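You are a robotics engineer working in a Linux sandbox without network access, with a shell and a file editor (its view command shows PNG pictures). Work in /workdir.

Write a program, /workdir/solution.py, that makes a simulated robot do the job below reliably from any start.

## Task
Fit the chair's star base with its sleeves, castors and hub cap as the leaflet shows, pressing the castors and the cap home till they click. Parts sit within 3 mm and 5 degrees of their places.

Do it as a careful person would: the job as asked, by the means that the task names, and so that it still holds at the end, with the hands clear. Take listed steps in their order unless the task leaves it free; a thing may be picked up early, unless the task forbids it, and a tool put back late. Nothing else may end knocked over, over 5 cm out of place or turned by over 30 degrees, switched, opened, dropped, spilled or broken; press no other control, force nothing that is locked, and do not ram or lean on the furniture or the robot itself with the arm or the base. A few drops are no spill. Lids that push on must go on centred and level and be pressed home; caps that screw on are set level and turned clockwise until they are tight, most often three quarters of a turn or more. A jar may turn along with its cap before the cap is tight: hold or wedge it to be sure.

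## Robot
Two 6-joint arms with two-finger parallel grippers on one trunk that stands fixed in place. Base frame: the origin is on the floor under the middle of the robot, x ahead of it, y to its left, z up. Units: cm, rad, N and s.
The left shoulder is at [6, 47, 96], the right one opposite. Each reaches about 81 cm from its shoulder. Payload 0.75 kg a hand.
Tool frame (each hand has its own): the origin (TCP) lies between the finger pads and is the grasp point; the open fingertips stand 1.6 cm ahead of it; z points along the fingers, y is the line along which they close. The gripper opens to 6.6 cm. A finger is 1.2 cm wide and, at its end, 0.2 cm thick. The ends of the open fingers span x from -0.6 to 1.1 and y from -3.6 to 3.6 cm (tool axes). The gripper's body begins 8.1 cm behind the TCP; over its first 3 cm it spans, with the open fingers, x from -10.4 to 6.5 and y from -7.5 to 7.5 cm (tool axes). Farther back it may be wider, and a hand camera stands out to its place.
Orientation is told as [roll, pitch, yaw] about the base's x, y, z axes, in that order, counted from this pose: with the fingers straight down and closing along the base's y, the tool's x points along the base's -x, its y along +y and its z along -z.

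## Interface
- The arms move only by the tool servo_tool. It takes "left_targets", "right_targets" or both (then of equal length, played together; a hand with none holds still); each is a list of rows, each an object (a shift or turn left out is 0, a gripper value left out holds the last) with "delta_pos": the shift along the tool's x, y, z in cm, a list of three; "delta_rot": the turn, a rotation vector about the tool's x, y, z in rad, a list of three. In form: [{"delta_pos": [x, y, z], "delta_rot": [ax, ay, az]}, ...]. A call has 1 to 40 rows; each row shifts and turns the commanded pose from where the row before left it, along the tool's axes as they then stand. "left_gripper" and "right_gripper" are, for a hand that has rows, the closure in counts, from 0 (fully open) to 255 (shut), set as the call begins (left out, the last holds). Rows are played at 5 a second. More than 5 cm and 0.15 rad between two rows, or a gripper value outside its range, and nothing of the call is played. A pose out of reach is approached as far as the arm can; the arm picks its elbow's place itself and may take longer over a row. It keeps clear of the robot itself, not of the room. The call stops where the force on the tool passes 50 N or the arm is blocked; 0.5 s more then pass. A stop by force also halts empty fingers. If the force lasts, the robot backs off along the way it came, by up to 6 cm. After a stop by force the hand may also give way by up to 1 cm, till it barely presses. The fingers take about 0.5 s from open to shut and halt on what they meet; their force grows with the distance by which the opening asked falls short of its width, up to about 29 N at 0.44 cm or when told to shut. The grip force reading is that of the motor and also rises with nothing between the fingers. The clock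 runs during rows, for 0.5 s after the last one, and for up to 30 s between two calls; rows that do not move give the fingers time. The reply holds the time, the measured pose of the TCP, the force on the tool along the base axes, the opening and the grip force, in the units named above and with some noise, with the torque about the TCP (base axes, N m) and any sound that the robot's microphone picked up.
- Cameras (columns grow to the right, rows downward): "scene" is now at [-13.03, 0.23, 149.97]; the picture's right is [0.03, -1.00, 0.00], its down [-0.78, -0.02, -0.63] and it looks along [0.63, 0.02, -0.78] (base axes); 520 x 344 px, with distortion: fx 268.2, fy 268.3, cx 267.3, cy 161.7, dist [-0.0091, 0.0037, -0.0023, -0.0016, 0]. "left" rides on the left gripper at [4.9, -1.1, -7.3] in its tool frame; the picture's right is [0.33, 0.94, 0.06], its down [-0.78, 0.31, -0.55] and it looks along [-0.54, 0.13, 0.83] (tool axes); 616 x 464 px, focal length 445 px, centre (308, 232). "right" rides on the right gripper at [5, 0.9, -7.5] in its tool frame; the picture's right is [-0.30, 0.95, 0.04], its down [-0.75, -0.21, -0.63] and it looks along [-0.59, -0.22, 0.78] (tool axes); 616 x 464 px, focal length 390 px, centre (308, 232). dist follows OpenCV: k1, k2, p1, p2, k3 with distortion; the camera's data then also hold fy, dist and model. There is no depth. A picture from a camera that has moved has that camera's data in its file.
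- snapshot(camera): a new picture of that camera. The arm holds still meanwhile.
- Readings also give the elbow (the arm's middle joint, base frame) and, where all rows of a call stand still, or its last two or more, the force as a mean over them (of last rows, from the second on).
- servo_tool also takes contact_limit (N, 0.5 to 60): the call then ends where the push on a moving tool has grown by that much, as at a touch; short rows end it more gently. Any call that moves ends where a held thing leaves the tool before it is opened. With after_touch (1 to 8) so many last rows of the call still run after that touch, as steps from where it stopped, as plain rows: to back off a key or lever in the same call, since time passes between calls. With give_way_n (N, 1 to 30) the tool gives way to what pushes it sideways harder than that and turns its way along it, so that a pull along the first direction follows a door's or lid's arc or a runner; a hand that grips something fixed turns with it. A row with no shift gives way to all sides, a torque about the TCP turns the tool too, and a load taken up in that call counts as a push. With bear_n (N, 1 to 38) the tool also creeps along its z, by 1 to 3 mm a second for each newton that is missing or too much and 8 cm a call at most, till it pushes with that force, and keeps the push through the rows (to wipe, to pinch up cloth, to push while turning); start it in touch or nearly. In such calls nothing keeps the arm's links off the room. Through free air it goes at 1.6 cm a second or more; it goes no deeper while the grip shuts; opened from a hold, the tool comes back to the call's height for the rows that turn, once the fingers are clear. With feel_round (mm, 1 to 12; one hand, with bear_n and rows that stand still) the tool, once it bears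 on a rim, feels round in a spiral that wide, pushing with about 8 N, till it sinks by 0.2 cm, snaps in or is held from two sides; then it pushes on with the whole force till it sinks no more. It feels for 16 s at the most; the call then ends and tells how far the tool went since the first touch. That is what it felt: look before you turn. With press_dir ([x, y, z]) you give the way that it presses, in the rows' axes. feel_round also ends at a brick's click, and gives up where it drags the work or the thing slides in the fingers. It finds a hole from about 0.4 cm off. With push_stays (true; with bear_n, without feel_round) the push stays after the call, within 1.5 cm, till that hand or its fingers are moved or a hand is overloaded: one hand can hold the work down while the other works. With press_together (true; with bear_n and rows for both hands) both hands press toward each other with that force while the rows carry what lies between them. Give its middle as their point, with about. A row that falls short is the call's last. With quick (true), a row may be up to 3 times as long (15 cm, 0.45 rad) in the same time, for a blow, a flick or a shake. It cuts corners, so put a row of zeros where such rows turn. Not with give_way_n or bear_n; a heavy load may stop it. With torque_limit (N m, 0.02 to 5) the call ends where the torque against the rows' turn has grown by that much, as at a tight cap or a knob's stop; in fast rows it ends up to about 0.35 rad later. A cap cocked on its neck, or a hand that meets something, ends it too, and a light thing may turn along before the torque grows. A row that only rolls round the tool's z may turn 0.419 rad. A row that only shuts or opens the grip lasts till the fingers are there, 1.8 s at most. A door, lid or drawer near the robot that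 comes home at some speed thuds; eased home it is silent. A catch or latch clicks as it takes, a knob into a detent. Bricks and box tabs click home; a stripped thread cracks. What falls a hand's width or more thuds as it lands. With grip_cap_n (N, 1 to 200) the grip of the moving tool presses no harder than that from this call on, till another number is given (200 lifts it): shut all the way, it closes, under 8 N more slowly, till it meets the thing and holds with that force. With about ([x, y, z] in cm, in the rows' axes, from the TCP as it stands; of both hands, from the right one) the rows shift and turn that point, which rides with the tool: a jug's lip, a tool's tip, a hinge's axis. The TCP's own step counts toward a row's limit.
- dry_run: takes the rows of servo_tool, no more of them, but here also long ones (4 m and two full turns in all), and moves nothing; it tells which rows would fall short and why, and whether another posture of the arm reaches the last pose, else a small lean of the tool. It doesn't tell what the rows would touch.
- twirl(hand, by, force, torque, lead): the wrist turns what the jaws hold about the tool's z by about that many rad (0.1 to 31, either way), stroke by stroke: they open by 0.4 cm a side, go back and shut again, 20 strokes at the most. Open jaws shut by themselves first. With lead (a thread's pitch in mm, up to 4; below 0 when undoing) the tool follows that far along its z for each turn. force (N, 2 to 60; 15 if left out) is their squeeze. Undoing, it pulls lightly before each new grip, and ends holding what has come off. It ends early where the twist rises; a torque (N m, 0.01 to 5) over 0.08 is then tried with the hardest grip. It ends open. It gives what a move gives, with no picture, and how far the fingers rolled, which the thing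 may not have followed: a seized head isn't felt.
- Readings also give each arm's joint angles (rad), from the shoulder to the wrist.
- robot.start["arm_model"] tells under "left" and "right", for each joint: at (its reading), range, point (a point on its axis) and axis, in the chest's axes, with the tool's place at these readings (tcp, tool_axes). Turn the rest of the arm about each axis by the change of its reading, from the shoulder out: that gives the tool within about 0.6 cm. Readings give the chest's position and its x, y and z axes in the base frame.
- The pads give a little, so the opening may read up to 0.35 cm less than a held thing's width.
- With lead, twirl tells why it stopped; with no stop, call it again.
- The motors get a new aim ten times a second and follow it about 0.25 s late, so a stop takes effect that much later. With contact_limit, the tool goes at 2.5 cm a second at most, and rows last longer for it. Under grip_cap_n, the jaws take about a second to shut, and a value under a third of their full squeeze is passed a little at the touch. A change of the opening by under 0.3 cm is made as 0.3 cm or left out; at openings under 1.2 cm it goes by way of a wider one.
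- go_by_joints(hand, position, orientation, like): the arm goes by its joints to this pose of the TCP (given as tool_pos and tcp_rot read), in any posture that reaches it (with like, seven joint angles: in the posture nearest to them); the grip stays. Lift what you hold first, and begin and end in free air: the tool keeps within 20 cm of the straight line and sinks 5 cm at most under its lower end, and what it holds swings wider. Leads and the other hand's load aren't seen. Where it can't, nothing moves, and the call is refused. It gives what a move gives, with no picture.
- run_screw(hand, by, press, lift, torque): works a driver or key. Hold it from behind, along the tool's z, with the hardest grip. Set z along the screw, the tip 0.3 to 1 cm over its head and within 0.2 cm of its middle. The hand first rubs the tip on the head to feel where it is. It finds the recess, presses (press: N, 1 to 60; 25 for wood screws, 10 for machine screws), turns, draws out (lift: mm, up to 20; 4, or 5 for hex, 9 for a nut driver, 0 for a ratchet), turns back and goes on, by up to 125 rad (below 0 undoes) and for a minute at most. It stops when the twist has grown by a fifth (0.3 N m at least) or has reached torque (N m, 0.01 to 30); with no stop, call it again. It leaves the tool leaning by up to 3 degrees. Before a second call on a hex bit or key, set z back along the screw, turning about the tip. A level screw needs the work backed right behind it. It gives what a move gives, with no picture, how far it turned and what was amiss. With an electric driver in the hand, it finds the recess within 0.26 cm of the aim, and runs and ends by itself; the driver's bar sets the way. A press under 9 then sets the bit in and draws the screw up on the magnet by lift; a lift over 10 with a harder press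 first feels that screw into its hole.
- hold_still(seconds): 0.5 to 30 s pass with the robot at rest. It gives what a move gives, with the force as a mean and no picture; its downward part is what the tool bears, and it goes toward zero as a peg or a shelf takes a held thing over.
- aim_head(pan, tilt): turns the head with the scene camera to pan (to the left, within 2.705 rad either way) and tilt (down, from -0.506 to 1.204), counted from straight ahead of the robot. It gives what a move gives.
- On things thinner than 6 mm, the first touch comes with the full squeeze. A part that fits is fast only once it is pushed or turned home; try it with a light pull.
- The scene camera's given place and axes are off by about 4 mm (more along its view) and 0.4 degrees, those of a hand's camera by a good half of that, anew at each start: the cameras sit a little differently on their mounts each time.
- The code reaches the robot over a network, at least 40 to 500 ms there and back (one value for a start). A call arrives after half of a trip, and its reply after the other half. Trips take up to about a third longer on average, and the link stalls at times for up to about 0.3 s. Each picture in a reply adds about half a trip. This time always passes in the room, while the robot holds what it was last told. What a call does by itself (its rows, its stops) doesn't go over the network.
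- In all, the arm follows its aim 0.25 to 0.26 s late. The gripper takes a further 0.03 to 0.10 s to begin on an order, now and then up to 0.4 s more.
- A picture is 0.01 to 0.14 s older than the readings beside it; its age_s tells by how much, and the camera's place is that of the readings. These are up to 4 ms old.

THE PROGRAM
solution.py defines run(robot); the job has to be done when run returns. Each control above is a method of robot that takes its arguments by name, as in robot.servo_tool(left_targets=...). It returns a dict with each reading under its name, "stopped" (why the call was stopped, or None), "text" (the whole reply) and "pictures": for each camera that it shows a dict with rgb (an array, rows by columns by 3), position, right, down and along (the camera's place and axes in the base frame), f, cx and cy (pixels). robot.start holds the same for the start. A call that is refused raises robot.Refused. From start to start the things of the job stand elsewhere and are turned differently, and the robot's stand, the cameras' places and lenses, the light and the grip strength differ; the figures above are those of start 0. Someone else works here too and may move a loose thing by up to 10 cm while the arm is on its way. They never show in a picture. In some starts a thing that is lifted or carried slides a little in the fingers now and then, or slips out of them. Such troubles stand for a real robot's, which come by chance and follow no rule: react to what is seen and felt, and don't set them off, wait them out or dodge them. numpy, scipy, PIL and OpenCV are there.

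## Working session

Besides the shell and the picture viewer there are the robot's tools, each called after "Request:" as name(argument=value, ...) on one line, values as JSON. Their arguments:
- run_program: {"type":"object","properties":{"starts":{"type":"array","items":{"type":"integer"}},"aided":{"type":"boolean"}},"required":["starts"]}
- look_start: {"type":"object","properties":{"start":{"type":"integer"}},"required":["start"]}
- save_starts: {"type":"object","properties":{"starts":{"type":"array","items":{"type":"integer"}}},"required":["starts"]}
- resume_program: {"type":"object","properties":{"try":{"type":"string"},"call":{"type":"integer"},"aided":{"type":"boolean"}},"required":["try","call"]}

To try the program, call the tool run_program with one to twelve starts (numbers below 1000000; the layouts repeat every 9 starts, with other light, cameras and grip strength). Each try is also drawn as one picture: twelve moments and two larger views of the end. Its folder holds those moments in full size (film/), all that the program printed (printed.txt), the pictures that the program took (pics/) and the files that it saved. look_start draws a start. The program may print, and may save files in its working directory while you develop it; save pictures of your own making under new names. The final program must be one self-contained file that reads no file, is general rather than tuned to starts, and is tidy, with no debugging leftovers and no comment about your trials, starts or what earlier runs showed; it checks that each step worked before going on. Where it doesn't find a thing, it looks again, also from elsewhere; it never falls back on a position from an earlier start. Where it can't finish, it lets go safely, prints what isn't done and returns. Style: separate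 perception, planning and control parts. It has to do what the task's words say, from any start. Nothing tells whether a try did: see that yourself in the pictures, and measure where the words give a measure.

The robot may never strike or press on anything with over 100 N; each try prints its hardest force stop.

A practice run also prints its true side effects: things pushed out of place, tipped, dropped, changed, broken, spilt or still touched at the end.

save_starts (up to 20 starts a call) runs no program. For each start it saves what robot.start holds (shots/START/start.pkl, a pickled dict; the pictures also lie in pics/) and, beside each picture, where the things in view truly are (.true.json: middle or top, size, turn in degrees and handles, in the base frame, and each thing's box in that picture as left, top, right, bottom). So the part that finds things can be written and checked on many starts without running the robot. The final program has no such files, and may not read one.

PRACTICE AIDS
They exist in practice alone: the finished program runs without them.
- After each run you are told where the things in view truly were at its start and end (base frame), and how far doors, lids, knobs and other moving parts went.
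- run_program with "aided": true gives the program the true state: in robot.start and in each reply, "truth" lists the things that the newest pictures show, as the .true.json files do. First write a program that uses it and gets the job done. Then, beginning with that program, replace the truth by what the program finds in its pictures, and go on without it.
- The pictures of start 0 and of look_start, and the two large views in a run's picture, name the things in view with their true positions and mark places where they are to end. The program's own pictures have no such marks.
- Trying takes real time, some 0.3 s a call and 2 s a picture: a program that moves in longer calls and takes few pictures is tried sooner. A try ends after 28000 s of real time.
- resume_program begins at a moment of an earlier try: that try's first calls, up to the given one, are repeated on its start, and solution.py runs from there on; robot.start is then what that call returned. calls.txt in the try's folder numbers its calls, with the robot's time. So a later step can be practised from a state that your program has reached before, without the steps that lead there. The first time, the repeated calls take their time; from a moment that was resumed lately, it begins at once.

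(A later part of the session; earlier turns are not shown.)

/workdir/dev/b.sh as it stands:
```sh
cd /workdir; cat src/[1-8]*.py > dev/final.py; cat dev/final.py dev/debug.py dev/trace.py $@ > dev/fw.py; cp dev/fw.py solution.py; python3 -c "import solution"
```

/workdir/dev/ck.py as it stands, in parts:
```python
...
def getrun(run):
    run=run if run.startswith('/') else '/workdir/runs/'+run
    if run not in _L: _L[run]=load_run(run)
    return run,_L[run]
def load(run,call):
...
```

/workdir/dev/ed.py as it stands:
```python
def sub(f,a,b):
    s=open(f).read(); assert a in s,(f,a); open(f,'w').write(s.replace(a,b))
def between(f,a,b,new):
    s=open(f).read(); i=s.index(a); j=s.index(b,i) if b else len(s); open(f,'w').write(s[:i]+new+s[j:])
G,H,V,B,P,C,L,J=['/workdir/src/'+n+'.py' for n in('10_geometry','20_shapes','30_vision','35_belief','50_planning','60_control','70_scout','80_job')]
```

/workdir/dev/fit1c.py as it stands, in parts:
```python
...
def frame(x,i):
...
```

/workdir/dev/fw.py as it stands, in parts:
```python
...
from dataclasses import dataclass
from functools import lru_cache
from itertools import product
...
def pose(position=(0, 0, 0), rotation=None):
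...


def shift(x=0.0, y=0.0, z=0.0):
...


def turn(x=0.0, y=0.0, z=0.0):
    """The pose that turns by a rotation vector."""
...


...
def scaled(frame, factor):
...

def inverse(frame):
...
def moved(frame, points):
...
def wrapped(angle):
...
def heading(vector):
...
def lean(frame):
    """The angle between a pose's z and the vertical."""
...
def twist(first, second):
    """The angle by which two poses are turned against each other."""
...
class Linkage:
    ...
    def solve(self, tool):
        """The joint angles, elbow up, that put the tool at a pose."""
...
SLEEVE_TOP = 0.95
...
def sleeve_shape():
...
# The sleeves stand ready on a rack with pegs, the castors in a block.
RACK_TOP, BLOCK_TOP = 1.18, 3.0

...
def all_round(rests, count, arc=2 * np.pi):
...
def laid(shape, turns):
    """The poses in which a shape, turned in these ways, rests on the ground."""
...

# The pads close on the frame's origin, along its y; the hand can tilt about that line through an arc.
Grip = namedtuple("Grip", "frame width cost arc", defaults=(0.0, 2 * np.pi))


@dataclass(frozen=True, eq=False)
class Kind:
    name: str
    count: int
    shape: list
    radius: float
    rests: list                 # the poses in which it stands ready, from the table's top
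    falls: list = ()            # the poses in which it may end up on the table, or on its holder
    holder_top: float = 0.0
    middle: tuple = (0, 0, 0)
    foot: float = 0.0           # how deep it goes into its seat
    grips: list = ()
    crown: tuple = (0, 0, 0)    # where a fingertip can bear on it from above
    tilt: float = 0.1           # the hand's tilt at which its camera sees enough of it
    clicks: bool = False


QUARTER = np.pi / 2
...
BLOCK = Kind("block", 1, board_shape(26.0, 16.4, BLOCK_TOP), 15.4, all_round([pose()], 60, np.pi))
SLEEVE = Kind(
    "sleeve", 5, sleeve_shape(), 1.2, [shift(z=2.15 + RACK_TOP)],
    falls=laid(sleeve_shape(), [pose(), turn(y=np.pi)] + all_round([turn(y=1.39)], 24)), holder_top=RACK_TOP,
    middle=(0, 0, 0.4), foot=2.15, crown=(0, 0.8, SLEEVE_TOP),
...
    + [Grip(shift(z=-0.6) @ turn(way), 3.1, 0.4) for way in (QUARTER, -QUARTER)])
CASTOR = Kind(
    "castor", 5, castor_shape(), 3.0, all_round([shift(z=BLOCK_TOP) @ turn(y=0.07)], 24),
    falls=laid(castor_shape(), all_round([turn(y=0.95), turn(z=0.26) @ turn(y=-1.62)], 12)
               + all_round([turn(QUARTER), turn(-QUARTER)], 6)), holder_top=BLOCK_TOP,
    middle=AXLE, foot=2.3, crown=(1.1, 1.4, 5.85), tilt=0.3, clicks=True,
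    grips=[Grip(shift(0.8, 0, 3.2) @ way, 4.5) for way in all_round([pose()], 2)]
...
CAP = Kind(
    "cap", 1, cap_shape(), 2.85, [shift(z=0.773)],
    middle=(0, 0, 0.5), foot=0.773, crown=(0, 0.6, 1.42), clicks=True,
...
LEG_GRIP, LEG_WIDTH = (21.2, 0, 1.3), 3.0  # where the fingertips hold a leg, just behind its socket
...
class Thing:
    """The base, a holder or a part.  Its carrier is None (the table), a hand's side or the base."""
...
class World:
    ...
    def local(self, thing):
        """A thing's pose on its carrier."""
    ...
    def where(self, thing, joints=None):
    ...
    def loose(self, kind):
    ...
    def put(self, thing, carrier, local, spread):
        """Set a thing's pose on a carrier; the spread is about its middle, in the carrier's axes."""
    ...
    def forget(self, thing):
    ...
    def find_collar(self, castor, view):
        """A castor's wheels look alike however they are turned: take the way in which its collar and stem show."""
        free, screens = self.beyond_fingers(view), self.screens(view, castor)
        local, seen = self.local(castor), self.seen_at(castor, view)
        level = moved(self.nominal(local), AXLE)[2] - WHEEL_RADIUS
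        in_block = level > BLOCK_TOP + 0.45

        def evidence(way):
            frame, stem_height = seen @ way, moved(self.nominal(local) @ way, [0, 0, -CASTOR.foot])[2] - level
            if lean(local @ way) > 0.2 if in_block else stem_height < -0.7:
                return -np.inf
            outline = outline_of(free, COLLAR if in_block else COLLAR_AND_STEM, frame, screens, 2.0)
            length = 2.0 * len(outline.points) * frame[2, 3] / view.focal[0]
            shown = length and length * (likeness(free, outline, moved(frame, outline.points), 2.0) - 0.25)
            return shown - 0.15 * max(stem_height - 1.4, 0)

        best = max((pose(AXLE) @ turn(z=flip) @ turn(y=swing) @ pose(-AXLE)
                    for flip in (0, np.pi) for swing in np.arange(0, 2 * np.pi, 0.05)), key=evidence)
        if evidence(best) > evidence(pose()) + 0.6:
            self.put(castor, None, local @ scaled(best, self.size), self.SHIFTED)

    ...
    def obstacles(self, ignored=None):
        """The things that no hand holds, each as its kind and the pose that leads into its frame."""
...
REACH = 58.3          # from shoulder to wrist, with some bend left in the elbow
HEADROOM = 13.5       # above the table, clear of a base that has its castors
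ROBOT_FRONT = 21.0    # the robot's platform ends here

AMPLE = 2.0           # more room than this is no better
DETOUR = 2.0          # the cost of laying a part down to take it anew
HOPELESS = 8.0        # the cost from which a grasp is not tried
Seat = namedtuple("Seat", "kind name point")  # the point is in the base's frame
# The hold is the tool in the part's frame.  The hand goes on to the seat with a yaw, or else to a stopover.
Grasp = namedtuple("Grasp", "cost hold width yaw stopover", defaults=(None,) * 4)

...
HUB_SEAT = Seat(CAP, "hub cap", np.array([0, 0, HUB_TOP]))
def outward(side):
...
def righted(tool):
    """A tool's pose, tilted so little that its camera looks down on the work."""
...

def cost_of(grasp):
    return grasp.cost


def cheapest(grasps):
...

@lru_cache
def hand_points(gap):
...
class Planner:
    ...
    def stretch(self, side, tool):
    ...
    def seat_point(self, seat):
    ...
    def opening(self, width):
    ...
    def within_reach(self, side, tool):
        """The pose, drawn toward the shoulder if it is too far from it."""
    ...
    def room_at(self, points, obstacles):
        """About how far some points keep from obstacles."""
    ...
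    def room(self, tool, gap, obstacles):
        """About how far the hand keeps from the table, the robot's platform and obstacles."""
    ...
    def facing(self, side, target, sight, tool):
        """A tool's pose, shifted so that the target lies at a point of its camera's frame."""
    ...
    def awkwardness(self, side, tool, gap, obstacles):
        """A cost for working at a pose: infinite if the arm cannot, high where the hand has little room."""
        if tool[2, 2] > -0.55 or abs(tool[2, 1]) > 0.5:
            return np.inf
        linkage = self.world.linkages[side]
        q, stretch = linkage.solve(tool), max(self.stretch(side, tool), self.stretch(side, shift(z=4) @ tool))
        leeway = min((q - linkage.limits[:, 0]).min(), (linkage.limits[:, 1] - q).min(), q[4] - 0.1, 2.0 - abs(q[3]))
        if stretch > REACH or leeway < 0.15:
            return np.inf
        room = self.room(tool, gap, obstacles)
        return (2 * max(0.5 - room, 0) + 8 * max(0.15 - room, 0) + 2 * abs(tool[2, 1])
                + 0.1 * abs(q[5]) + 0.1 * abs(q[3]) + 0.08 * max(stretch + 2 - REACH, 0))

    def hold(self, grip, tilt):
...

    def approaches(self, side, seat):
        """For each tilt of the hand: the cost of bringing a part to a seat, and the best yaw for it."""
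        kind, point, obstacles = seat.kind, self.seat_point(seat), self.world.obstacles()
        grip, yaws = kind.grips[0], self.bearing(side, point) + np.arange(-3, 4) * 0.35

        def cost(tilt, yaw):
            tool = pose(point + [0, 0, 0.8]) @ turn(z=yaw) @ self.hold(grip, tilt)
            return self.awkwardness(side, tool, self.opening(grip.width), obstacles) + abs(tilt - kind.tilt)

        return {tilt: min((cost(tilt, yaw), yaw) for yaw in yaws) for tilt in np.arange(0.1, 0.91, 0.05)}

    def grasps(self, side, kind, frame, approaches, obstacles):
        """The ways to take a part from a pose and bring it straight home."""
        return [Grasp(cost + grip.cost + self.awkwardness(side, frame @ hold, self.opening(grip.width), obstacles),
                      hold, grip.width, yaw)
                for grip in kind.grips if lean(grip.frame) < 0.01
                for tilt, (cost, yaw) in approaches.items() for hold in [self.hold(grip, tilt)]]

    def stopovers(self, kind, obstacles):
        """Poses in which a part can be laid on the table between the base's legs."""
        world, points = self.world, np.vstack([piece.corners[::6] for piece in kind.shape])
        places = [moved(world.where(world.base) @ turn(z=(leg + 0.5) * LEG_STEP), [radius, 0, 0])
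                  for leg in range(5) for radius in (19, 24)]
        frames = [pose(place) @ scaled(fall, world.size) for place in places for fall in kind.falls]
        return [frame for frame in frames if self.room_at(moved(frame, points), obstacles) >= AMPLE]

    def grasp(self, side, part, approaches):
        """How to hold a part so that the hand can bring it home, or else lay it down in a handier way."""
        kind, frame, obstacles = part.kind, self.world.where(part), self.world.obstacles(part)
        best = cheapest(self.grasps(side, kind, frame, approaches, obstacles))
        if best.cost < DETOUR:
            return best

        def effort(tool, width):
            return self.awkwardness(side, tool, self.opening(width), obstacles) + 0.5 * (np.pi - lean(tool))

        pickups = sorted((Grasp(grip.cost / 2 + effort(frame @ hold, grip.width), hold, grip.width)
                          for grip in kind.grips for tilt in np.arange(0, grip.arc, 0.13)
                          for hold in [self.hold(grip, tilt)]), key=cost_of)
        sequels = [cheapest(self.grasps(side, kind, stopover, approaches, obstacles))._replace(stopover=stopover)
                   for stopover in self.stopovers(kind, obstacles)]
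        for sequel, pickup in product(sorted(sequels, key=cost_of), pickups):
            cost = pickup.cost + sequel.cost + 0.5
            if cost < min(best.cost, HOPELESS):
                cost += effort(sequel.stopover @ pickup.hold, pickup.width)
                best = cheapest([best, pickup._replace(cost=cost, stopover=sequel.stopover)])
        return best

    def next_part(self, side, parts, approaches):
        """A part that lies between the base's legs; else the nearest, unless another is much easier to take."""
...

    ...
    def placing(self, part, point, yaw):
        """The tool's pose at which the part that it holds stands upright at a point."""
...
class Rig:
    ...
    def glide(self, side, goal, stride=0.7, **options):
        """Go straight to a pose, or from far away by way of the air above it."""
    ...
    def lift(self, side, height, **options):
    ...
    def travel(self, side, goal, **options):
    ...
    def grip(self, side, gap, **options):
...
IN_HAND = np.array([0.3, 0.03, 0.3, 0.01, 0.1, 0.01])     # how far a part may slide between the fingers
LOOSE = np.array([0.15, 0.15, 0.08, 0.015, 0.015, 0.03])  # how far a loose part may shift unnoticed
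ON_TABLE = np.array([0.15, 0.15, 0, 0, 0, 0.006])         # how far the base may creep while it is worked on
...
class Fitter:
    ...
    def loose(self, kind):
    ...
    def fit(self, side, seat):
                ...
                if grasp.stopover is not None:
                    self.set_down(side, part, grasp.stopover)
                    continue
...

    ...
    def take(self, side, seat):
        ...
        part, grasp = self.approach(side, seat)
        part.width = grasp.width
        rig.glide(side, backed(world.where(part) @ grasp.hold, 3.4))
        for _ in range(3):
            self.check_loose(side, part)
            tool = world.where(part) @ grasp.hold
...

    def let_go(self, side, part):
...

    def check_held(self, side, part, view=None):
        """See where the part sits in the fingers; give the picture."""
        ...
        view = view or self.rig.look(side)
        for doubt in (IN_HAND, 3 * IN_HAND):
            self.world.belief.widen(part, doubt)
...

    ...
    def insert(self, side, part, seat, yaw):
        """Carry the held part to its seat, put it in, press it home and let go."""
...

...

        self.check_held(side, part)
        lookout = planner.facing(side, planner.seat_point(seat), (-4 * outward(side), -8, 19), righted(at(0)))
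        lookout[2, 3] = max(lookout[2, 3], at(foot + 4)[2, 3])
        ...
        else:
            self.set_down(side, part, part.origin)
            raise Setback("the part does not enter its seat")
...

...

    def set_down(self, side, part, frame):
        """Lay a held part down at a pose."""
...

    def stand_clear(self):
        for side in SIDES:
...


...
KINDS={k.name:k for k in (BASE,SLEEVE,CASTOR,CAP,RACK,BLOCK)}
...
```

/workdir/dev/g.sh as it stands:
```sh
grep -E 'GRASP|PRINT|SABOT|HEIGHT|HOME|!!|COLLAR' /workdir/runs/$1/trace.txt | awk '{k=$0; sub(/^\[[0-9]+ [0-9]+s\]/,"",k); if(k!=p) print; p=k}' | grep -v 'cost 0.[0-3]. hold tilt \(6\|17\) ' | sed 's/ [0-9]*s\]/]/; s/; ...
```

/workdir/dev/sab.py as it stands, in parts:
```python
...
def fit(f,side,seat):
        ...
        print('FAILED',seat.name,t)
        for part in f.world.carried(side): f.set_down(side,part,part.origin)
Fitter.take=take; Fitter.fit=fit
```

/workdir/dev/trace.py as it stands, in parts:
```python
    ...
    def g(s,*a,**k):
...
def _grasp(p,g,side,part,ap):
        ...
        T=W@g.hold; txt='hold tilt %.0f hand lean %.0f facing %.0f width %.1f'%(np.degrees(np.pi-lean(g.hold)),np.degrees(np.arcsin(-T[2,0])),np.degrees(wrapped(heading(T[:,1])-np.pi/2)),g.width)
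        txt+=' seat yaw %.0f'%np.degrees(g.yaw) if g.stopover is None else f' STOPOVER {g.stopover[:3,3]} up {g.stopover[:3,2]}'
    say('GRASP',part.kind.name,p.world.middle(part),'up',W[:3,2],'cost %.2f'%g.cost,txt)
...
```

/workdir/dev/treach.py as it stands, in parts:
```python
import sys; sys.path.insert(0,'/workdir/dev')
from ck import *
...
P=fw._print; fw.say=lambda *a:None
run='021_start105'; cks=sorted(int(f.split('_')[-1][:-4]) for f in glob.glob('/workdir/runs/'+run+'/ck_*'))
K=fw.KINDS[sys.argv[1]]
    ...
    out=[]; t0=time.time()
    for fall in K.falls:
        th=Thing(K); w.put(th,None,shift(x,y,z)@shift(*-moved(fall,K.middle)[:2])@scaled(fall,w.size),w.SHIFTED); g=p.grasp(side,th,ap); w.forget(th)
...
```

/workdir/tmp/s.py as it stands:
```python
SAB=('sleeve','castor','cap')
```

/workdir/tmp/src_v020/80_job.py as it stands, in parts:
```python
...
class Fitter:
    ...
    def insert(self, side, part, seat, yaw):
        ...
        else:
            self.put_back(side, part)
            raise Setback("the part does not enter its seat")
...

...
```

```bash
cd /workdir && cat > tmp/e.py <<'E'
import sys; sys.path.insert(0,'/workdir/dev')
from ed import *
sub(L,'''LOOSE = np''','''PIVOTING = np.array([0.08, 0.03, 0.08, 0.01, 0.1, 0.01])  # how far a light touch may move it there
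LOOSE = np''')
sub(J,'''    def check_held(self, side, part, view=None):''','''    def check_held(self, side, part, view=None, doubts=(IN_HAND, 3 * IN_HAND)):''')
sub(J,'for doubt in (IN_HAND, 3 * IN_HAND):','for doubt in doubts:')
sub(J,'''            self.check_held(side, part)
            if self.height_over''','''            self.check_held(side, part, doubts=[PIVOTING])
            if self.height_over''')
sub(B,'''            if lean(local @ way) > 0.2 if in_block else stem_height < -0.7:
''','''            if lean(local @ way @ turn(y=-CASTOR_LEAN)) > 0.07 if in_block else stem_height < -0.7:
''')
sub(B,'if evidence(best) > evidence(pose()) + 0.6:','if twist(best, pose()) > 0.12 and evidence(best) > evidence(pose()) + 0.6:')
sub(H,'RACK_TOP, BLOCK_TOP = 1.18, 3.0','RACK_TOP, BLOCK_TOP, CASTOR_LEAN = 1.18, 3.0, 0.08')
sub(H,'turn(y=0.07)','turn(y=CASTOR_LEAN)')
sub(H,'''    holder_top: float = 0.0
''','''    tipped: list = ()           # poses from which it drops into the most similar of those
    holder_top: float = 0.0
''')
between(H,'SLEEVE = Kind(','CASTOR = Kind(','''SLEEVE = Kind(
    "sleeve", 5, sleeve_shape(), 1.2, [shift(z=2.15 + RACK_TOP)],
    falls=laid(sleeve_shape(), [pose(), turn(y=np.pi)] + all_round([turn(y=1.39)], 24)),
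    tipped=laid(sleeve_shape(), all_round([turn(y=1.85)], 12)), holder_top=RACK_TOP,
    middle=(0, 0, 0.4), foot=2.15, crown=(0, 0.8, SLEEVE_TOP),
    grips=[Grip(frame, 2.3) for frame in all_round([shift(z=0.45)], 24)]
    + [Grip(frame, 1.6, 0.4) for frame in all_round([shift(z=-1.3) @ turn(y=np.pi)], 2)]
    + [Grip(shift(z=-0.6) @ turn(way), 3.1, 0.8) for way in (QUARTER, -QUARTER)])
''')
sub(P,'''# The hold is the tool in the part's frame.  The hand goes on to the seat with a yaw, or else to a stopover.
''','''Stopover = namedtuple("Stopover", "release rest")  # the poses in which a part is let go and comes to lie
# The hold is the tool in the part's frame.  The hand goes on to the seat with a yaw, or else to a stopover.
''')
between(P,'''        frames = [pose(place) @ scaled(fall''','    def grasp(self','''        drops = [(way, min(kind.falls, key=partial(twist, way))) for way in (*kind.falls, *kind.tipped)]
        stopovers = [Stopover(*(pose(place) @ scaled(way, world.size) for way in drop))
                     for place in places for drop in drops]
        return [stopover for stopover in stopovers if self.room_at(moved(stopover.rest, points), obstacles) >= AMPLE]

''')
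sub(P,'"""Poses in which a part can be laid on the table between the base\'s legs."""','"""The ways to lay a part on the table between the base\'s legs."""')
sub(G,'import lru_cache','import lru_cache, partial')
sub(P,'self.grasps(side, kind, stopover, approaches','self.grasps(side, kind, stopover.rest, approaches')
sub(P,'effort(sequel.stopover @ pickup.hold','effort(sequel.stopover.release @ pickup.hold')
sub(J,'self.set_down(side, part, grasp.stopover)','self.set_down(side, part, *grasp.stopover)')
sub(J,'self.set_down(side, part, part.origin)','self.put_back(side, part)')
between(J,'    def set_down(self','    def stand_clear','''    def set_down(self, side, part, release, rest):
        """Let a held part go at a pose from which it comes to rest."""
        rig, world = self.rig, self.world
        rig.lift(side, 3)
        rig.travel(side, self.planner.within_reach(side, shift(z=4) @ release @ inverse(world.local(part))))
        self.check_held(side, part)
        rig.glide(side, shift(z=0.1) @ release @ inverse(world.local(part)), 0.3)
        self.let_go(side, part)
        world.put(part, None, shift(z=-world.table) @ rest, world.FALLEN)
        rig.lift(side, 4)

    def put_back(self, side, part):
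        self.set_down(side, part, part.origin, part.origin)

''')
sub(P,'''            return self.awkwardness(side, tool, self.opening(grip.width), obstacles) + abs(tilt - kind.tilt)
''','''            averted = abs(wrapped(yaw - heading(self.seat_point(HUB_SEAT) - point))) * (kind is not CAP)
            return (self.awkwardness(side, tool, self.opening(grip.width), obstacles)
                    + abs(tilt - kind.tilt) + 3 * max(averted - 1.25 + 0.3 * tilt, 0))
''')
sub(P,'"""For each tilt of the hand: the cost of bringing a part to a seat, and the best yaw for it."""','"""For each tilt of the hand: the cost of bringing a part to a seat with the base in sight, and the best yaw."""')
sub(P,'if stretch > REACH or leeway < 0.15:','if stretch > FULL_REACH or leeway < 0.15:')
sub(P,'0.08 * max(stretch + 2 - REACH, 0))','0.08 * max(stretch + 2 - REACH, 0) + max(stretch - REACH, 0))')
sub(P,'HEADROOM = 13.5','FULL_REACH = 59.9     # with the elbow almost straight\nHEADROOM = 13.5')
sub('/workdir/dev/trace.py',"STOPOVER {g.stopover[:3,3]} up {g.stopover[:3,2]}","STOPOVER {g.stopover[0][:3,3]} up {g.stopover[0][:3,2]}")
sub('/workdir/dev/sab.py',"f.set_down(side,part,part.origin)","f.put_back(side,part)")
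E
python3 tmp/e.py; bash dev/b.sh; sed -i 's/for fall in K.falls:/for fall in K.falls[:int(os.environ.get("N",99))]:/' dev/treach.py; N=3 timeout 280 python3 dev/treach.py sleeve '[(30,44,0),(42,46,0),(47,35,1.18),(55,27,0),(66,40,0),(33,10,0)]' | tail -6 & timeout 280 python3 dev/treach.py castor '[(76,-45,0),(79,-45,0),(81,-45,0)]' | tail -3; wait
```

```text
(30, 44) d0 s5 s2 5.9s
(42, 46) d0 s5 s2 5.9s
(47, 35) d0 s5 s2 6.1s
(55, 27) d0 -- s4 6.0s
(66, 40) d0 -- s5 6.0s
(33, 10) d0 s5 s2 6.1s
(76, -45) s2 -- -- s2 s4 -- s2 -- s4 s3 s3 -- -- -- s4 s4 -- -- s3 s6 s4 s3 -- -- s4 s4 s4 s4 s4 s4 s4 s4 s4 s4 s4 s4 1.6s
(79, -45) -- -- -- -- -- -- -- -- -- -- -- -- -- -- -- -- -- -- -- -- -- -- -- -- -- -- -- -- -- -- -- -- -- -- -- -- 1.6s
(81, -45) -- -- -- -- -- -- -- -- -- -- -- -- -- -- -- -- -- -- -- -- -- -- -- -- -- -- -- -- -- -- -- -- -- -- -- -- 1.6s
```

```bash
cd /workdir && grep -n 'FULL_REACH' dev/fw.py; cat > tmp/a5.py <<'E'
import sys; sys.path.insert(0,'/workdir/dev')
from ck import *
P=fw._print; fw.say=lambda *a:None
run='021_start105'; cks=sorted(int(f.split('_')[-1][:-4]) for f in glob.glob('/workdir/runs/'+run+'/ck_*'))
K=fw.KINDS[sys.argv[1]]
for c in cks[::-1]:
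    f,a=load(run,c)
    if len(a)==2 and a[1].kind is K: break
side,seat=a; w,p=f.world,f.planner
for t in w.loose(K): w.forget(t)
ap=p.approaches(side,seat); obs=w.obstacles()
def info(T,wd): return 'tilt %.2f side %.2f stretch %.1f room %.2f awk %.2f q %s'%(np.arcsin(-T[2,0]),T[2,1],p.stretch(side,T),p.room(T,p.opening(wd),obs),p.awkwardness(side,T,p.opening(wd),obs),w.linkages[side].solve(T))
for x,y,z,i in eval(sys.argv[2]):
    fall=K.falls[i]; th=Thing(K); w.put(th,None,shift(x,y,z)@shift(*-moved(fall,K.middle)[:2])@scaled(fall,w.size),w.SHIFTED); g=p.grasp(side,th,ap); F=w.where(th); w.forget(th)
    P((x,y,i),'cost',g.cost,g.width); P('  pick',info(F@g.hold,g.width))
    if g.stopover is not None:
        P('  lay ',info(g.stopover[0]@g.hold,g.width),g.stopover[0][:3,2:].T.ravel()); s=cheapest(p.grasps(side,K,g.stopover[1],ap,obs)); P('  seq ',s.cost,info(g.stopover[1]@s.hold,s.width))
    else:
        for tilt in np.arange(0,6.28,.13):
            T=F@p.hold(K.grips[0],tilt)
            if T[2,2]<-.5 and T[2,0]<-.5: P('    ',info(T,4.5))
E
python3 tmp/a5.py castor '[(79,-45,0,0),(76,-45,0,0),(76,-45,0,4)]'; python3 tmp/a5.py sleeve '[(42,46,0,1),(55,27,0,1),(66,40,0,1)]'
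```

```text
863:FULL_REACH = 59.9     # with the elbow almost straight
999:        if stretch > FULL_REACH or leeway < 0.15:
(79, -45, 0) cost inf 4.5
  pick tilt -0.85 side 0.00 stretch 88.9 room 0.89 awk inf q [0.02 1.44 0.2  0.02 2.36 0.03]
     tilt 0.61 side 0.00 stretch 60.9 room 2.00 awk inf q [ 0.03  1.4   0.2  -0.02  0.93  0.04]
     tilt 0.74 side 0.00 stretch 58.8 room 2.00 awk inf q [ 0.03  1.19  0.69 -0.05  0.53  0.06]
     tilt 0.87 side 0.00 stretch 57.0 room 2.00 awk inf q [ 0.04  1.13  0.89 -0.11  0.26  0.13]
     tilt 1.00 side 0.00 stretch 55.6 room 1.30 awk inf q [ 0.04  1.1   1.02 -0.98  0.04  1.  ]
(76, -45, 0) cost 1.7054902257578597 4.5
  pick tilt 0.74 side 0.00 stretch 55.8 room 1.35 awk 0.02 q [ 0.04  1.04  1.   -0.07  0.37  0.09]
  lay  tilt 0.74 side 0.00 stretch 47.3 room 2.00 awk 0.30 q [ 1.11  0.78  1.55 -0.87  1.08  2.17] [  0.7   -0.41   0.58  36.05 -10.04  75.41]
  seq  0.1455225190634891 tilt -0.65 side 0.00 stretch 52.8 room 1.08 awk 0.15 q [0.58 0.92 1.22 0.58 1.37 0.87]
(76, -45, 4) cost 4.200958344763861 4.9
  pick tilt 0.47 side -0.41 stretch 56.2 room 0.45 awk 1.00 q [ 0.05  1.05  0.96 -0.2   0.49 -0.44]
  lay  tilt 0.47 side -0.41 stretch 43.4 room 0.45 awk 1.28 q [ 0.42  0.68  1.74  1.19  0.34 -2.34] [ -0.81   0.     0.58  56.99 -17.8   75.41]
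  seq  0.26014784869960644 tilt -0.65 side 0.00 stretch 45.4 room 0.69 awk 0.26 q [ 0.7   0.72  1.64 -1.04  0.47 -1.56]
(42, 46, 1) cost 5.178585128239959 1.6
  pick tilt -0.56 side 0.00 stretch 47.8 room 1.50 awk 0.00 q [-0.02  0.77  1.52 -0.01  1.41 -0.02]
  lay  tilt 0.73 side 0.00 stretch 54.2 room 0.54 awk 0.30 q [-1.07  1.    1.12  0.33  1.68 -2.72] [ 0.    0.96 -0.28 31.91 14.6  75.05]
  seq  3.5255509187140537 tilt -0.74 side 0.00 stretch 31.7 room 0.61 awk 0.23 q [-0.59  0.55  2.24 -1.74  0.61 -0.53]
(55, 27, 1) cost inf 2.3
  pick tilt -0.10 side 0.00 stretch 69.4 room -12.94 awk inf q [-0.38  2.04  0.2  -3.09  2.33 -2.73]
     tilt 0.63 side 0.00 stretch 42.3 room -0.38 awk 6.26 q [-0.5   0.7   1.79  1.29  0.3  -1.69]
     tilt 0.76 side 0.00 stretch 40.7 room -0.76 awk inf q [-0.52  0.71  1.87  1.88  0.37 -2.3 ]
     tilt 0.89 side 0.00 stretch 39.4 room -1.17 awk inf q [-0.55  0.74  1.92  2.2   0.52 -2.63]
     tilt 1.02 side 0.00 stretch 38.6 room -0.78 awk inf q [-0.57  0.78  1.96  2.35  0.7  -2.81]
(66, 40, 1) cost inf 2.3
  pick tilt -0.10 side 0.00 stretch 75.5 room -12.94 awk inf q [-0.11  1.98  0.2  -3.13  2.28 -3.02]
     tilt 0.63 side 0.00 stretch 48.7 room -0.38 awk inf q [-0.14  0.84  1.47  0.39  0.23 -0.5 ]
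     tilt 0.76 side 0.00 stretch 46.8 room -0.40 awk inf q [-0.15  0.83  1.57  1.7   0.1  -1.81]
     tilt 0.89 side 0.00 stretch 45.2 room -0.63 awk inf q [-0.16  0.84  1.65  2.65  0.26 -2.76]
     tilt 1.02 side 0.00 stretch 44.1 room -0.75 awk inf q [-0.16  0.87  1.71  2.83  0.47 -2.94]
```

```bash
cd /workdir && cat > tmp/e.py <<'E'
import sys; sys.path.insert(0,'/workdir/dev')
from ed import *
between(H,'# The pads close on the frame','@dataclass','''# The pads close on the frame's origin, along its y; the hand can tilt about that line through an arc.
# On a round part, the spin tells by how much the grip is turned against the first one.
Grip = namedtuple("Grip", "frame width cost arc spin", defaults=(0.0, 2 * np.pi, 0.0))


def round_grips(frame, width, cost=0.0):
    return [Grip(turn(z=spin + half) @ frame, width, cost, spin=spin)
            for half in (0, np.pi) for spin in np.arange(12) * np.pi / 12]


''')
sub(H,'''grips=[Grip(frame, 2.3) for frame in all_round([shift(z=0.45)], 24)]
    + [Grip(frame, 1.6, 0.4) for frame in all_round([shift(z=-1.3) @ turn(y=np.pi)], 2)]''','''grips=round_grips(shift(z=0.45), 2.3) + round_grips(shift(z=-1.3) @ turn(y=np.pi), 1.6, 0.4)''')
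sub(H,'grips=[Grip(frame, 5.6) for frame in all_round([shift(z=0.65)], 24)])','grips=round_grips(shift(z=0.65), 5.6))')
sub(H,'all_round([turn(y=1.85)], 12)','all_round([turn(y=1.85), turn(y=-1.85)], 12)')
sub(P,'"cost hold width yaw stopover"','"cost hold grip yaw stopover"')
sub(P,'hold, grip.width, yaw)','hold, grip, yaw)')
sub(P,'''        drops = [(way, min(kind.falls, key=partial(twist, way))) for way in (*kind.falls, *kind.tipped)]
''','''        drops = [(fall, fall) for fall in kind.falls]
        drops += [(way, max(kind.falls, key=lambda fall: fall[:3, 2] @ way[:3, 2])) for way in kind.tipped]
''')
sub(G,'import lru_cache, partial','import lru_cache')
between(P,'        def effort(tool, width):','    def next_part','''        def effort(tool, grip):
            return self.awkwardness(side, tool, self.opening(grip.width), obstacles) + 0.5 * (np.pi - lean(tool))

        pickups = [Grasp(grip.cost / 2 + effort(frame @ hold, grip), hold, grip)
                   for grip in kind.grips for tilt in np.arange(0, grip.arc, 0.1) for hold in [self.hold(grip, tilt)]]
        sequels = [cheapest(self.grasps(side, kind, stopover.rest, approaches, obstacles))._replace(stopover=stopover)
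                   for stopover in self.stopovers(kind, obstacles)]
        for sequel, pickup in product(promising(sequels), promising(pickups)):
            cost = pickup.cost + sequel.cost + 0.5
            if cost < min(best.cost, HOPELESS):
                release = sequel.stopover.release @ turn(z=-pickup.grip.spin)
                cost += effort(release @ pickup.hold, pickup.grip)
                best = cheapest([best, pickup._replace(cost=cost, stopover=Stopover(release, sequel.stopover.rest))])
        return best

''')
between(P,'def cost_of(grasp):','@lru_cache','''def promising(grasps):
    return sorted((grasp for grasp in grasps if grasp.cost < HOPELESS), key=lambda grasp: grasp.cost)


def cheapest(grasps):
    return min(grasps, key=lambda grasp: grasp.cost, default=Grasp(np.inf))


''')
sub(J,'part.width = grasp.width','part.width = grasp.grip.width')
sub(P,'''        leeway = min((q - linkage.limits[:, 0]).min(), (linkage.limits[:, 1] - q).min(), q[4] - 0.1, 2.0 - abs(q[3]))
        if stretch > FULL_REACH or leeway < 0.15:
''','''        leeway = np.minimum(q - linkage.limits[:, 0], linkage.limits[:, 1] - q)
        if stretch > FULL_REACH or (leeway < LEEWAY).any() or q[4] < 0.25 or abs(q[3]) > 1.85:
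''')
sub(P,'''
AMPLE = 2.0''','''LEEWAY = np.array([0.15, 0.06, 0.15, 0.15, 0.15, 0.15])  # kept from the joints' limits

AMPLE = 2.0''')
sub(P,'''            averted = abs(wrapped(yaw - heading(self.seat_point(HUB_SEAT) - point))) * (kind is not CAP)
''','')
sub(P,'3 * max(averted - 1.25 + 0.3 * tilt, 0))','max(abs(self.averted(seat, yaw)) - 1.2, 0))')
sub(P,'''    def approaches(self''','''    def averted(self, seat, yaw):
        """By how much a hand that faces along yaw at a seat is turned away from the hub."""
        return 0.0 if seat.kind is CAP else wrapped(yaw - heading(self.seat_point(HUB_SEAT) - self.seat_point(seat)))

    def lookout(self, side, part, seat, yaw):
        """A pose from which the camera sees a seat and the base past the part that is held for it."""
        point, averted = self.seat_point(seat), self.averted(seat, yaw)
        tool = self.placing(part, point + [0, 0, part.kind.foot + 4], yaw - averted + np.clip(averted, -1.1, 1.1))
        if part.kind is not CASTOR and lean(tool) > 2.7:
            return self.within_reach(side, shift(z=1) @ tool)
        aside = self.facing(side, point, (-4 * outward(side), -8, 19), righted(tool))
        return self.within_reach(side, shift(z=max(tool[2, 3] - aside[2, 3], 0)) @ aside)

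    def approaches(self''')
between(J,'        lookout = planner.facing','        for _ in range(3):\n            self.check_held(side, part, self.scout','''        rig.travel(side, planner.lookout(side, part, seat, yaw))
''')
sub('/workdir/dev/trace.py','g.width','g.grip.width'); sub('/workdir/dev/treach.py','g.width','g.grip.width'); sub('/workdir/tmp/a5.py','g.width','g.grip.width'); sub('/workdir/tmp/a5.py','s.width','s.grip.width')
E
python3 tmp/e.py; bash dev/b.sh; N=3 timeout 280 python3 dev/treach.py sleeve '[(30,44,0),(42,46,0),(47,35,1.18),(55,27,0),(66,40,0),(33,10,0)]' | tail -7 & timeout 280 python3 dev/treach.py castor '[(76,-45,0),(79,-45,0),(81,-45,0)]' | tail -3; wait
```

```text
{0.1: 0.0, 0.15: 0.05, 0.2: 0.1, 0.25: 0.15, 0.3: 0.2, 0.35: 0.25, 0.4: 0.34, 0.45: 0.8, 0.5: 0.87, 0.55: 1.19, 0.6: 1.43, 0.65: 1.5, 0.7: 1.58, 0.75: 1.65, 0.8: 1.72, 0.85: 1.8, 0.9: 1.86}
(30, 44) d0 s3 d2 4.1s
(42, 46) d0 s3 d2 4.2s
(47, 35) d0 s3 d2 4.2s
(55, 27) d0 s3 s2 8.0s
(66, 40) d0 s3 s3 7.7s
(33, 10) d0 s3 d2 4.1s
(76, -45) s2 s2 s3 s2 s3 s3 s2 s2 s3 s3 s3 s2 s3 -- s3 s3 s5 s3 s3 s5 s3 s3 -- s3 s3 s4 s4 s4 t2 t3 s3 t3 t2 s4 s4 s4 1.5s
(79, -45) s2 -- -- s3 s6 -- -- -- s6 s3 -- -- -- -- s4 s4 s7 -- -- -- s4 s4 -- -- s4 s4 s4 s4 s4 s4 s4 s4 s4 s3 s4 s4 1.5s
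(81, -45) -- -- -- -- -- -- -- -- -- -- -- -- -- -- -- -- -- -- -- -- -- -- -- -- -- -- -- -- -- -- -- -- -- -- -- -- 1.5s
```

```bash
cd /workdir && bash dev/b.sh dev/sab.py tmp/s.py
```

```text
(no output)
```

Request:
run_program(starts=[2,4,7,0], aided=true)

```text
start 2: the program ran to its end; ended at 1440 s after 579 calls; force stops 0; side effects: none; picture: runs/023_start2/film.png
truly, at the start (base frame, cm): star base middle [52.1, 8.3, 77.4], turned -86.0 degrees; castor sleeve middle [29.1, 41.6, 77.5], turned -74.0 degrees; castor sleeve middle [36.2, 39.6, 77.5], turned -81.0 degrees; castor sleeve middle [42.3, 40.0, 77.5], turned -69.0 degrees; castor sleeve middle [45.7, 41.9, 77.5], turned -94.0 degrees; castor sleeve middle [52.8, 45.0, 77.5], turned -78.0 degrees; twin castor middle [41.6, -32.7, 79.4], turned 6.0 degrees; twin castor middle [42.5, -41.9, 79.4], turned 6.0 degrees; twin castor middle [51.2, -31.7, 79.4], turned 6.0 degrees; twin castor middle [52.2, -40.9, 79.4], turned 6.0 degrees; twin castor middle [60.8, -30.7, 79.4], turned 6.0 degrees; hub cap middle [29.8, 49.5, 75.9], turned 99.0 degrees
truly, at the end (base frame, cm): star base middle [49.2, 7.1, 77.4], turned -76.0 degrees; castor sleeve middle [28.3, 2.0, 78.3], turned -21.0 degrees; castor sleeve middle [73.3, -1.4, 78.3], turned -163.0 degrees; twin castor middle [67.4, 27.0, 81.7], turned 62.0 degrees; twin castor middle [38.3, 26.4, 81.7], turned -113.0 degrees; twin castor middle [72.8, 0.1, 81.7], turned 108.0 degrees; twin castor middle [86.1, -59.5, 77.1], turned -146.0 degrees; twin castor middle [50.8, -15.1, 81.7], turned 36.0 degrees; hub cap middle [51.4, 7.6, 80.2], turned 92.0 degrees
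[51] sleeve of leg 5: the part slipped out of the fingers; trying again
[105] sleeve of leg 1: the part slipped out of the fingers; trying again
[159] sleeve of leg 2: the part slipped out of the fingers; trying again
[294] castor of leg 5: the part slipped out of the fingers; trying again
[355] castor of leg 4: the part slipped out of the fingers; trying again
[426] castor of leg 3: the part slipped out of the fingers; trying again
[483] castor of leg 2: the part slipped out of the fingers; trying again
[528] castor of leg 1: the part slipped out of the fingers; trying again
[528] FAILED castor of leg 1 the right hand cannot get at a castor
[545] hub cap: the part slipped out of the fingers; trying again
[579] Not done: castor of leg 1

start 4: the program ran to its end; ended at 1580 s after 639 calls; force stops 0; side effects: none; picture: runs/023_start4/film.png
truly, at the start (base frame, cm): star base middle [51.3, -3.2, 76.1], turned -85.0 degrees; castor sleeve middle [34.8, 35.9, 76.3], turned -103.0 degrees; castor sleeve middle [39.6, 35.8, 76.3], turned -104.0 degrees; castor sleeve middle [45.1, 35.3, 76.3], turned -106.0 degrees; castor sleeve middle [52.9, 33.7, 76.3], turned -89.0 degrees; castor sleeve middle [58.5, 32.6, 76.3], turned -92.0 degrees; twin castor middle [32.3, -39.9, 78.1], turned -5.0 degrees; twin castor middle [31.6, -49.1, 78.1], turned -5.0 degrees; twin castor middle [41.9, -40.7, 78.1], turned -5.0 degrees; twin castor middle [41.1, -49.9, 78.1], turned -5.0 degrees; twin castor middle [51.4, -41.5, 78.1], turned -5.0 degrees; hub cap middle [52.5, 39.3, 74.7], turned 68.0 degrees
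truly, at the end (base frame, cm): star base middle [47.0, -0.1, 76.1], turned -89.0 degrees; castor sleeve middle [68.3, -13.7, 77.0], turned -71.0 degrees; twin castor middle [26.4, 1.0, 80.4], turned 67.0 degrees; twin castor middle [41.3, 20.7, 80.4], turned -110.0 degrees; twin castor middle [67.9, -12.3, 80.4], turned 108.0 degrees; twin castor middle [66.6, 13.8, 80.4], turned 179.0 degrees; twin castor middle [43.4, -21.6, 80.4], turned 35.0 degrees; hub cap middle [49.2, -0.1, 78.9], turned 67.0 degrees
[51] sleeve of leg 5: the part slipped out of the fingers; trying again
[106] sleeve of leg 1: the part slipped out of the fingers; trying again
[174] sleeve of leg 2: the part is not where it was; trying again
[245] sleeve of leg 3: the part slipped out of the fingers; trying again
[300] sleeve of leg 4: the part slipped out of the fingers; trying again
[354] castor of leg 5: the part slipped out of the fingers; trying again
[410] castor of leg 4: the part slipped out of the fingers; trying again
[464] castor of leg 3: the part slipped out of the fingers; trying again
[520] castor of leg 2: the part slipped out of the fingers; trying again
[560] castor of leg 1: the part slipped out of the fingers; trying again
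[594] hub cap: it is not clear how the part lies; trying again
[607] hub cap: the part slipped out of the fingers; trying again
[639] All parts are fitted.

start 7: the program ran to its end; ended at 2164 s after 608 calls; force stops 0; side effects: castor sleeve on the floor; picture: runs/023_start7/film.png
truly, at the start (base frame, cm): star base middle [59.3, 11.0, 76.1], turned -91.0 degrees; castor sleeve middle [44.6, 43.8, 76.3], turned -110.0 degrees; castor sleeve middle [49.7, 44.3, 76.3], turned -89.0 degrees; castor sleeve middle [56.0, 44.0, 76.3], turned -88.0 degrees; castor sleeve middle [64.2, 44.7, 76.3], turned -91.0 degrees; castor sleeve middle [69.0, 45.0, 76.3], turned -113.0 degrees; twin castor middle [45.1, -29.0, 78.2], turned -3.0 degrees; twin castor middle [44.6, -38.4, 78.2], turned -3.0 degrees; twin castor middle [54.8, -29.6, 78.2], turned -3.0 degrees; twin castor middle [54.3, -38.9, 78.2], turned -3.0 degrees; twin castor middle [64.6, -30.1, 78.2], turned -3.0 degrees; hub cap middle [68.3, 52.0, 74.7], turned 136.0 degrees
truly, at the end (base frame, cm): star base middle [55.5, 7.6, 76.1], turned -79.0 degrees; castor sleeve middle [46.3, 29.0, 77.1], turned -133.0 degrees; castor sleeve middle [34.2, 3.5, 77.1], turned -45.0 degrees; castor sleeve middle [79.4, -2.3, 77.1], turned 66.0 degrees; castor sleeve middle [54.7, -15.7, 77.1], turned 10.0 degrees; twin castor middle [46.9, -29.7, 77.9], turned -11.0 degrees; twin castor middle [87.1, 5.3, 75.3], turned 176.0 degrees; twin castor middle [54.8, -29.6, 78.2], turned -3.0 degrees; twin castor middle [54.3, -39.0, 78.2], turned -7.0 degrees; twin castor middle [64.6, -30.1, 78.2], turned -3.0 degrees; hub cap middle [57.7, 8.0, 79.0], turned 104.0 degrees
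[57] sleeve of leg 5: the part slipped out of the fingers; trying again
[140] sleeve of leg 1: the part slipped out of the fingers; trying again
[226] sleeve of leg 2: the part slipped out of the fingers; trying again
[392] FAILED sleeve of leg 4 no loose sleeve can be found
[409] castor of leg 5: the part slipped out of the fingers; trying again
[457] castor of leg 5: the part does not enter its seat; trying again
[466] castor of leg 5: the part is not where it was; trying again
[471] castor of leg 5: the part is not where it was; trying again
[508] castor of leg 5: the part is not in its seat; trying again
[508] FAILED castor of leg 5 the right hand cannot get at a castor
[526] FAILED castor of leg 4 the right hand cannot get at a castor
[544] FAILED castor of leg 3 the right hand cannot get at a castor
[562] FAILED castor of leg 2 the right hand cannot get at a castor
[562] FAILED castor of leg 1 the right hand cannot get at a castor
[576] hub cap: the part slipped out of the fingers; trying again
[608] Not done: sleeve of leg 4, castor of leg 1, castor of leg 2, castor of leg 3, castor of leg 4, castor of leg 5

start 0: the program ran to its end; ended at 2588 s after 774 calls; force stops 0; side effects: castor sleeve on the floor; picture: runs/023_start0/film.png
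truly, at the start (base frame, cm): star base middle [61.0, 17.1, 76.5], turned -92.0 degrees; castor sleeve middle [42.6, 50.1, 76.6], turned -95.0 degrees; castor sleeve middle [47.9, 50.7, 76.6], turned -87.0 degrees; castor sleeve middle [52.4, 50.6, 76.6], turned -90.0 degrees; castor sleeve middle [56.4, 49.7, 76.6], turned -101.0 degrees; castor sleeve middle [64.5, 50.3, 76.6], turned -84.0 degrees; twin castor middle [47.6, -25.4, 78.5], turned 2.0 degrees; twin castor middle [48.0, -34.8, 78.5], turned 2.0 degrees; twin castor middle [57.3, -25.0, 78.5], turned 2.0 degrees; twin castor middle [57.7, -34.4, 78.5], turned 2.0 degrees; twin castor middle [67.1, -24.7, 78.5], turned 2.0 degrees; hub cap middle [40.2, 62.0, 75.1], turned 100.0 degrees
truly, at the end (base frame, cm): star base middle [56.9, 9.0, 76.5], turned -79.0 degrees; castor sleeve middle [35.8, 4.9, 77.4], turned 47.0 degrees; castor sleeve middle [56.3, -14.3, 77.4], turned -133.0 degrees; castor sleeve middle [80.8, -0.6, 77.4], turned 83.0 degrees; twin castor middle [73.9, 27.0, 80.9], turned 177.0 degrees; twin castor middle [47.0, 28.9, 80.9], turned -111.0 degrees; twin castor middle [80.4, 0.8, 80.9], turned 104.0 degrees; twin castor middle [96.8, -31.3, 76.4], turned -126.0 degrees; twin castor middle [82.5, -24.6, 76.2], turned 67.0 degrees; hub cap middle [59.1, 9.5, 79.4], turned 137.0 degrees
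[85] sleeve of leg 5: the part slipped out of the fingers; trying again
[169] sleeve of leg 1: the part slipped out of the fingers; trying again
[251] sleeve of leg 2: the part slipped out of the fingers; trying again
[335] sleeve of leg 3: the part slipped out of the fingers; trying again
[460] FAILED sleeve of leg 4 no loose sleeve can be found
[474] castor of leg 5: the part slipped out of the fingers; trying again
[483] castor of leg 5: the part is not where it was; trying again
[542] castor of leg 4: the part slipped out of the fingers; trying again
[606] castor of leg 3: the part slipped out of the fingers; trying again
[647] castor of leg 3: the part does not enter its seat; trying again
[703] castor of leg 2: the part slipped out of the fingers; trying again
[703] FAILED castor of leg 2 the right hand cannot get at a castor
[703] FAILED castor of leg 1 the right hand cannot get at a castor
[720] hub cap: the part slipped out of the fingers; trying again
[774] Not done: sleeve of leg 4, castor of leg 1, castor of leg 2
```

```bash
cd /workdir && bash dev/g.sh 023_start7 405 508 | grep -v '!!'; bash dev/g.sh 023_start0 604 680; python3 dev/sh.py 023_start7 5 0.6 409-441
```

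```text
[406] SABOTAGE castor of leg 5
[409] COLLAR turned by 180 up [ 0.73 -0.2 0.65]
[409] PRINT castor of leg 5: the part slipped out of the fingers
[409] GRASP castor [ 44.96 -35.42 78.86] up [ 0.73 -0.21 0.65] cost 2.11 tilt 60 lean 6 facing 75 width 4.9 STOPOVER [46.61 -5.39 75.39] up [ 0.41 -0.7 0.58]
[409] GRASP castor [ 45.82 -29. 79.95] up [ 0.08 -0.01 1. ] cost 1.34 tilt 17 lean 12 facing -2 width 4.5 seat yaw 32
[411] GRASP castor [ 45.82 -28.87 79.93] up [ 0.09 -0.01 1. ] cost 0.78 tilt 17 lean 12 facing -3 width 4.5 seat yaw 32
[431] HEIGHT 2.08 castor of leg 5 tip [0.86 0.28]
[441] HEIGHT 2.08 castor of leg 5 tip [0.66 0.17]
[450] HEIGHT 2.11 castor of leg 5 tip [0.5 0.22]
[457] PRINT castor of leg 5: the part does not enter its seat
[457] GRASP castor [ 44.95 -35.42 78.87] up [ 0.73 -0.21 0.65] cost 1.72 tilt 17 lean -32 facing -15 width 4.5 seat yaw 32
[462] COLLAR turned by 180 up [ 0.96 -0.22 -0.16]
[466] COLLAR turned by 140 up [-0.69 0.16 0.7 ]
[466] PRINT castor of leg 5: the part is not where it was
[466] GRASP castor [ 43.34 -35.43 78.72] up [-0.64 0.15 0.75] cost 2.25 tilt 14 lean -27 facing 169 width 4.5 seat yaw 32
[471] PRINT castor of leg 5: the part is not where it was
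[493] HEIGHT 1.39 castor of leg 5 tip [0.17 0.05]
[508] COLLAR turned by 180 up [ 0.97 0.18 -0.19]
[508] PRINT castor of leg 5: the part is not in its seat
[508] GRASP castor [ 66.18 -11.7 75.66] up [ 0.97 0.17 -0.16] cost inf tilt 6 lean -85 facing 10 width 4.5 seat yaw -28
[508] PRINT FAILED castor of leg 5 the right hand cannot get at a castor
[606] COLLAR turned by 180 up [-0.58 -0.81 -0.04]
[606] PRINT castor of leg 3: the part slipped out of the fingers
[608] COLLAR turned by 180 up [0.13 0.01 0.99]
[623] HEIGHT 2.02 castor of leg 3 tip [0.16 0.13]
[632] HEIGHT 2.06 castor of leg 3 tip [0.33 0.14]
[640] HEIGHT 2.07 castor of leg 3 tip [0.26 0.19]
[647] PRINT castor of leg 3: the part does not enter its seat
[664] HEIGHT 1.17 castor of leg 3 tip [ 0.02 -0.07]
[665] !! servo_tool heard: snap
[670] HOME castor of leg 3 [0.02 0.04 0.03] lean 0.5
```

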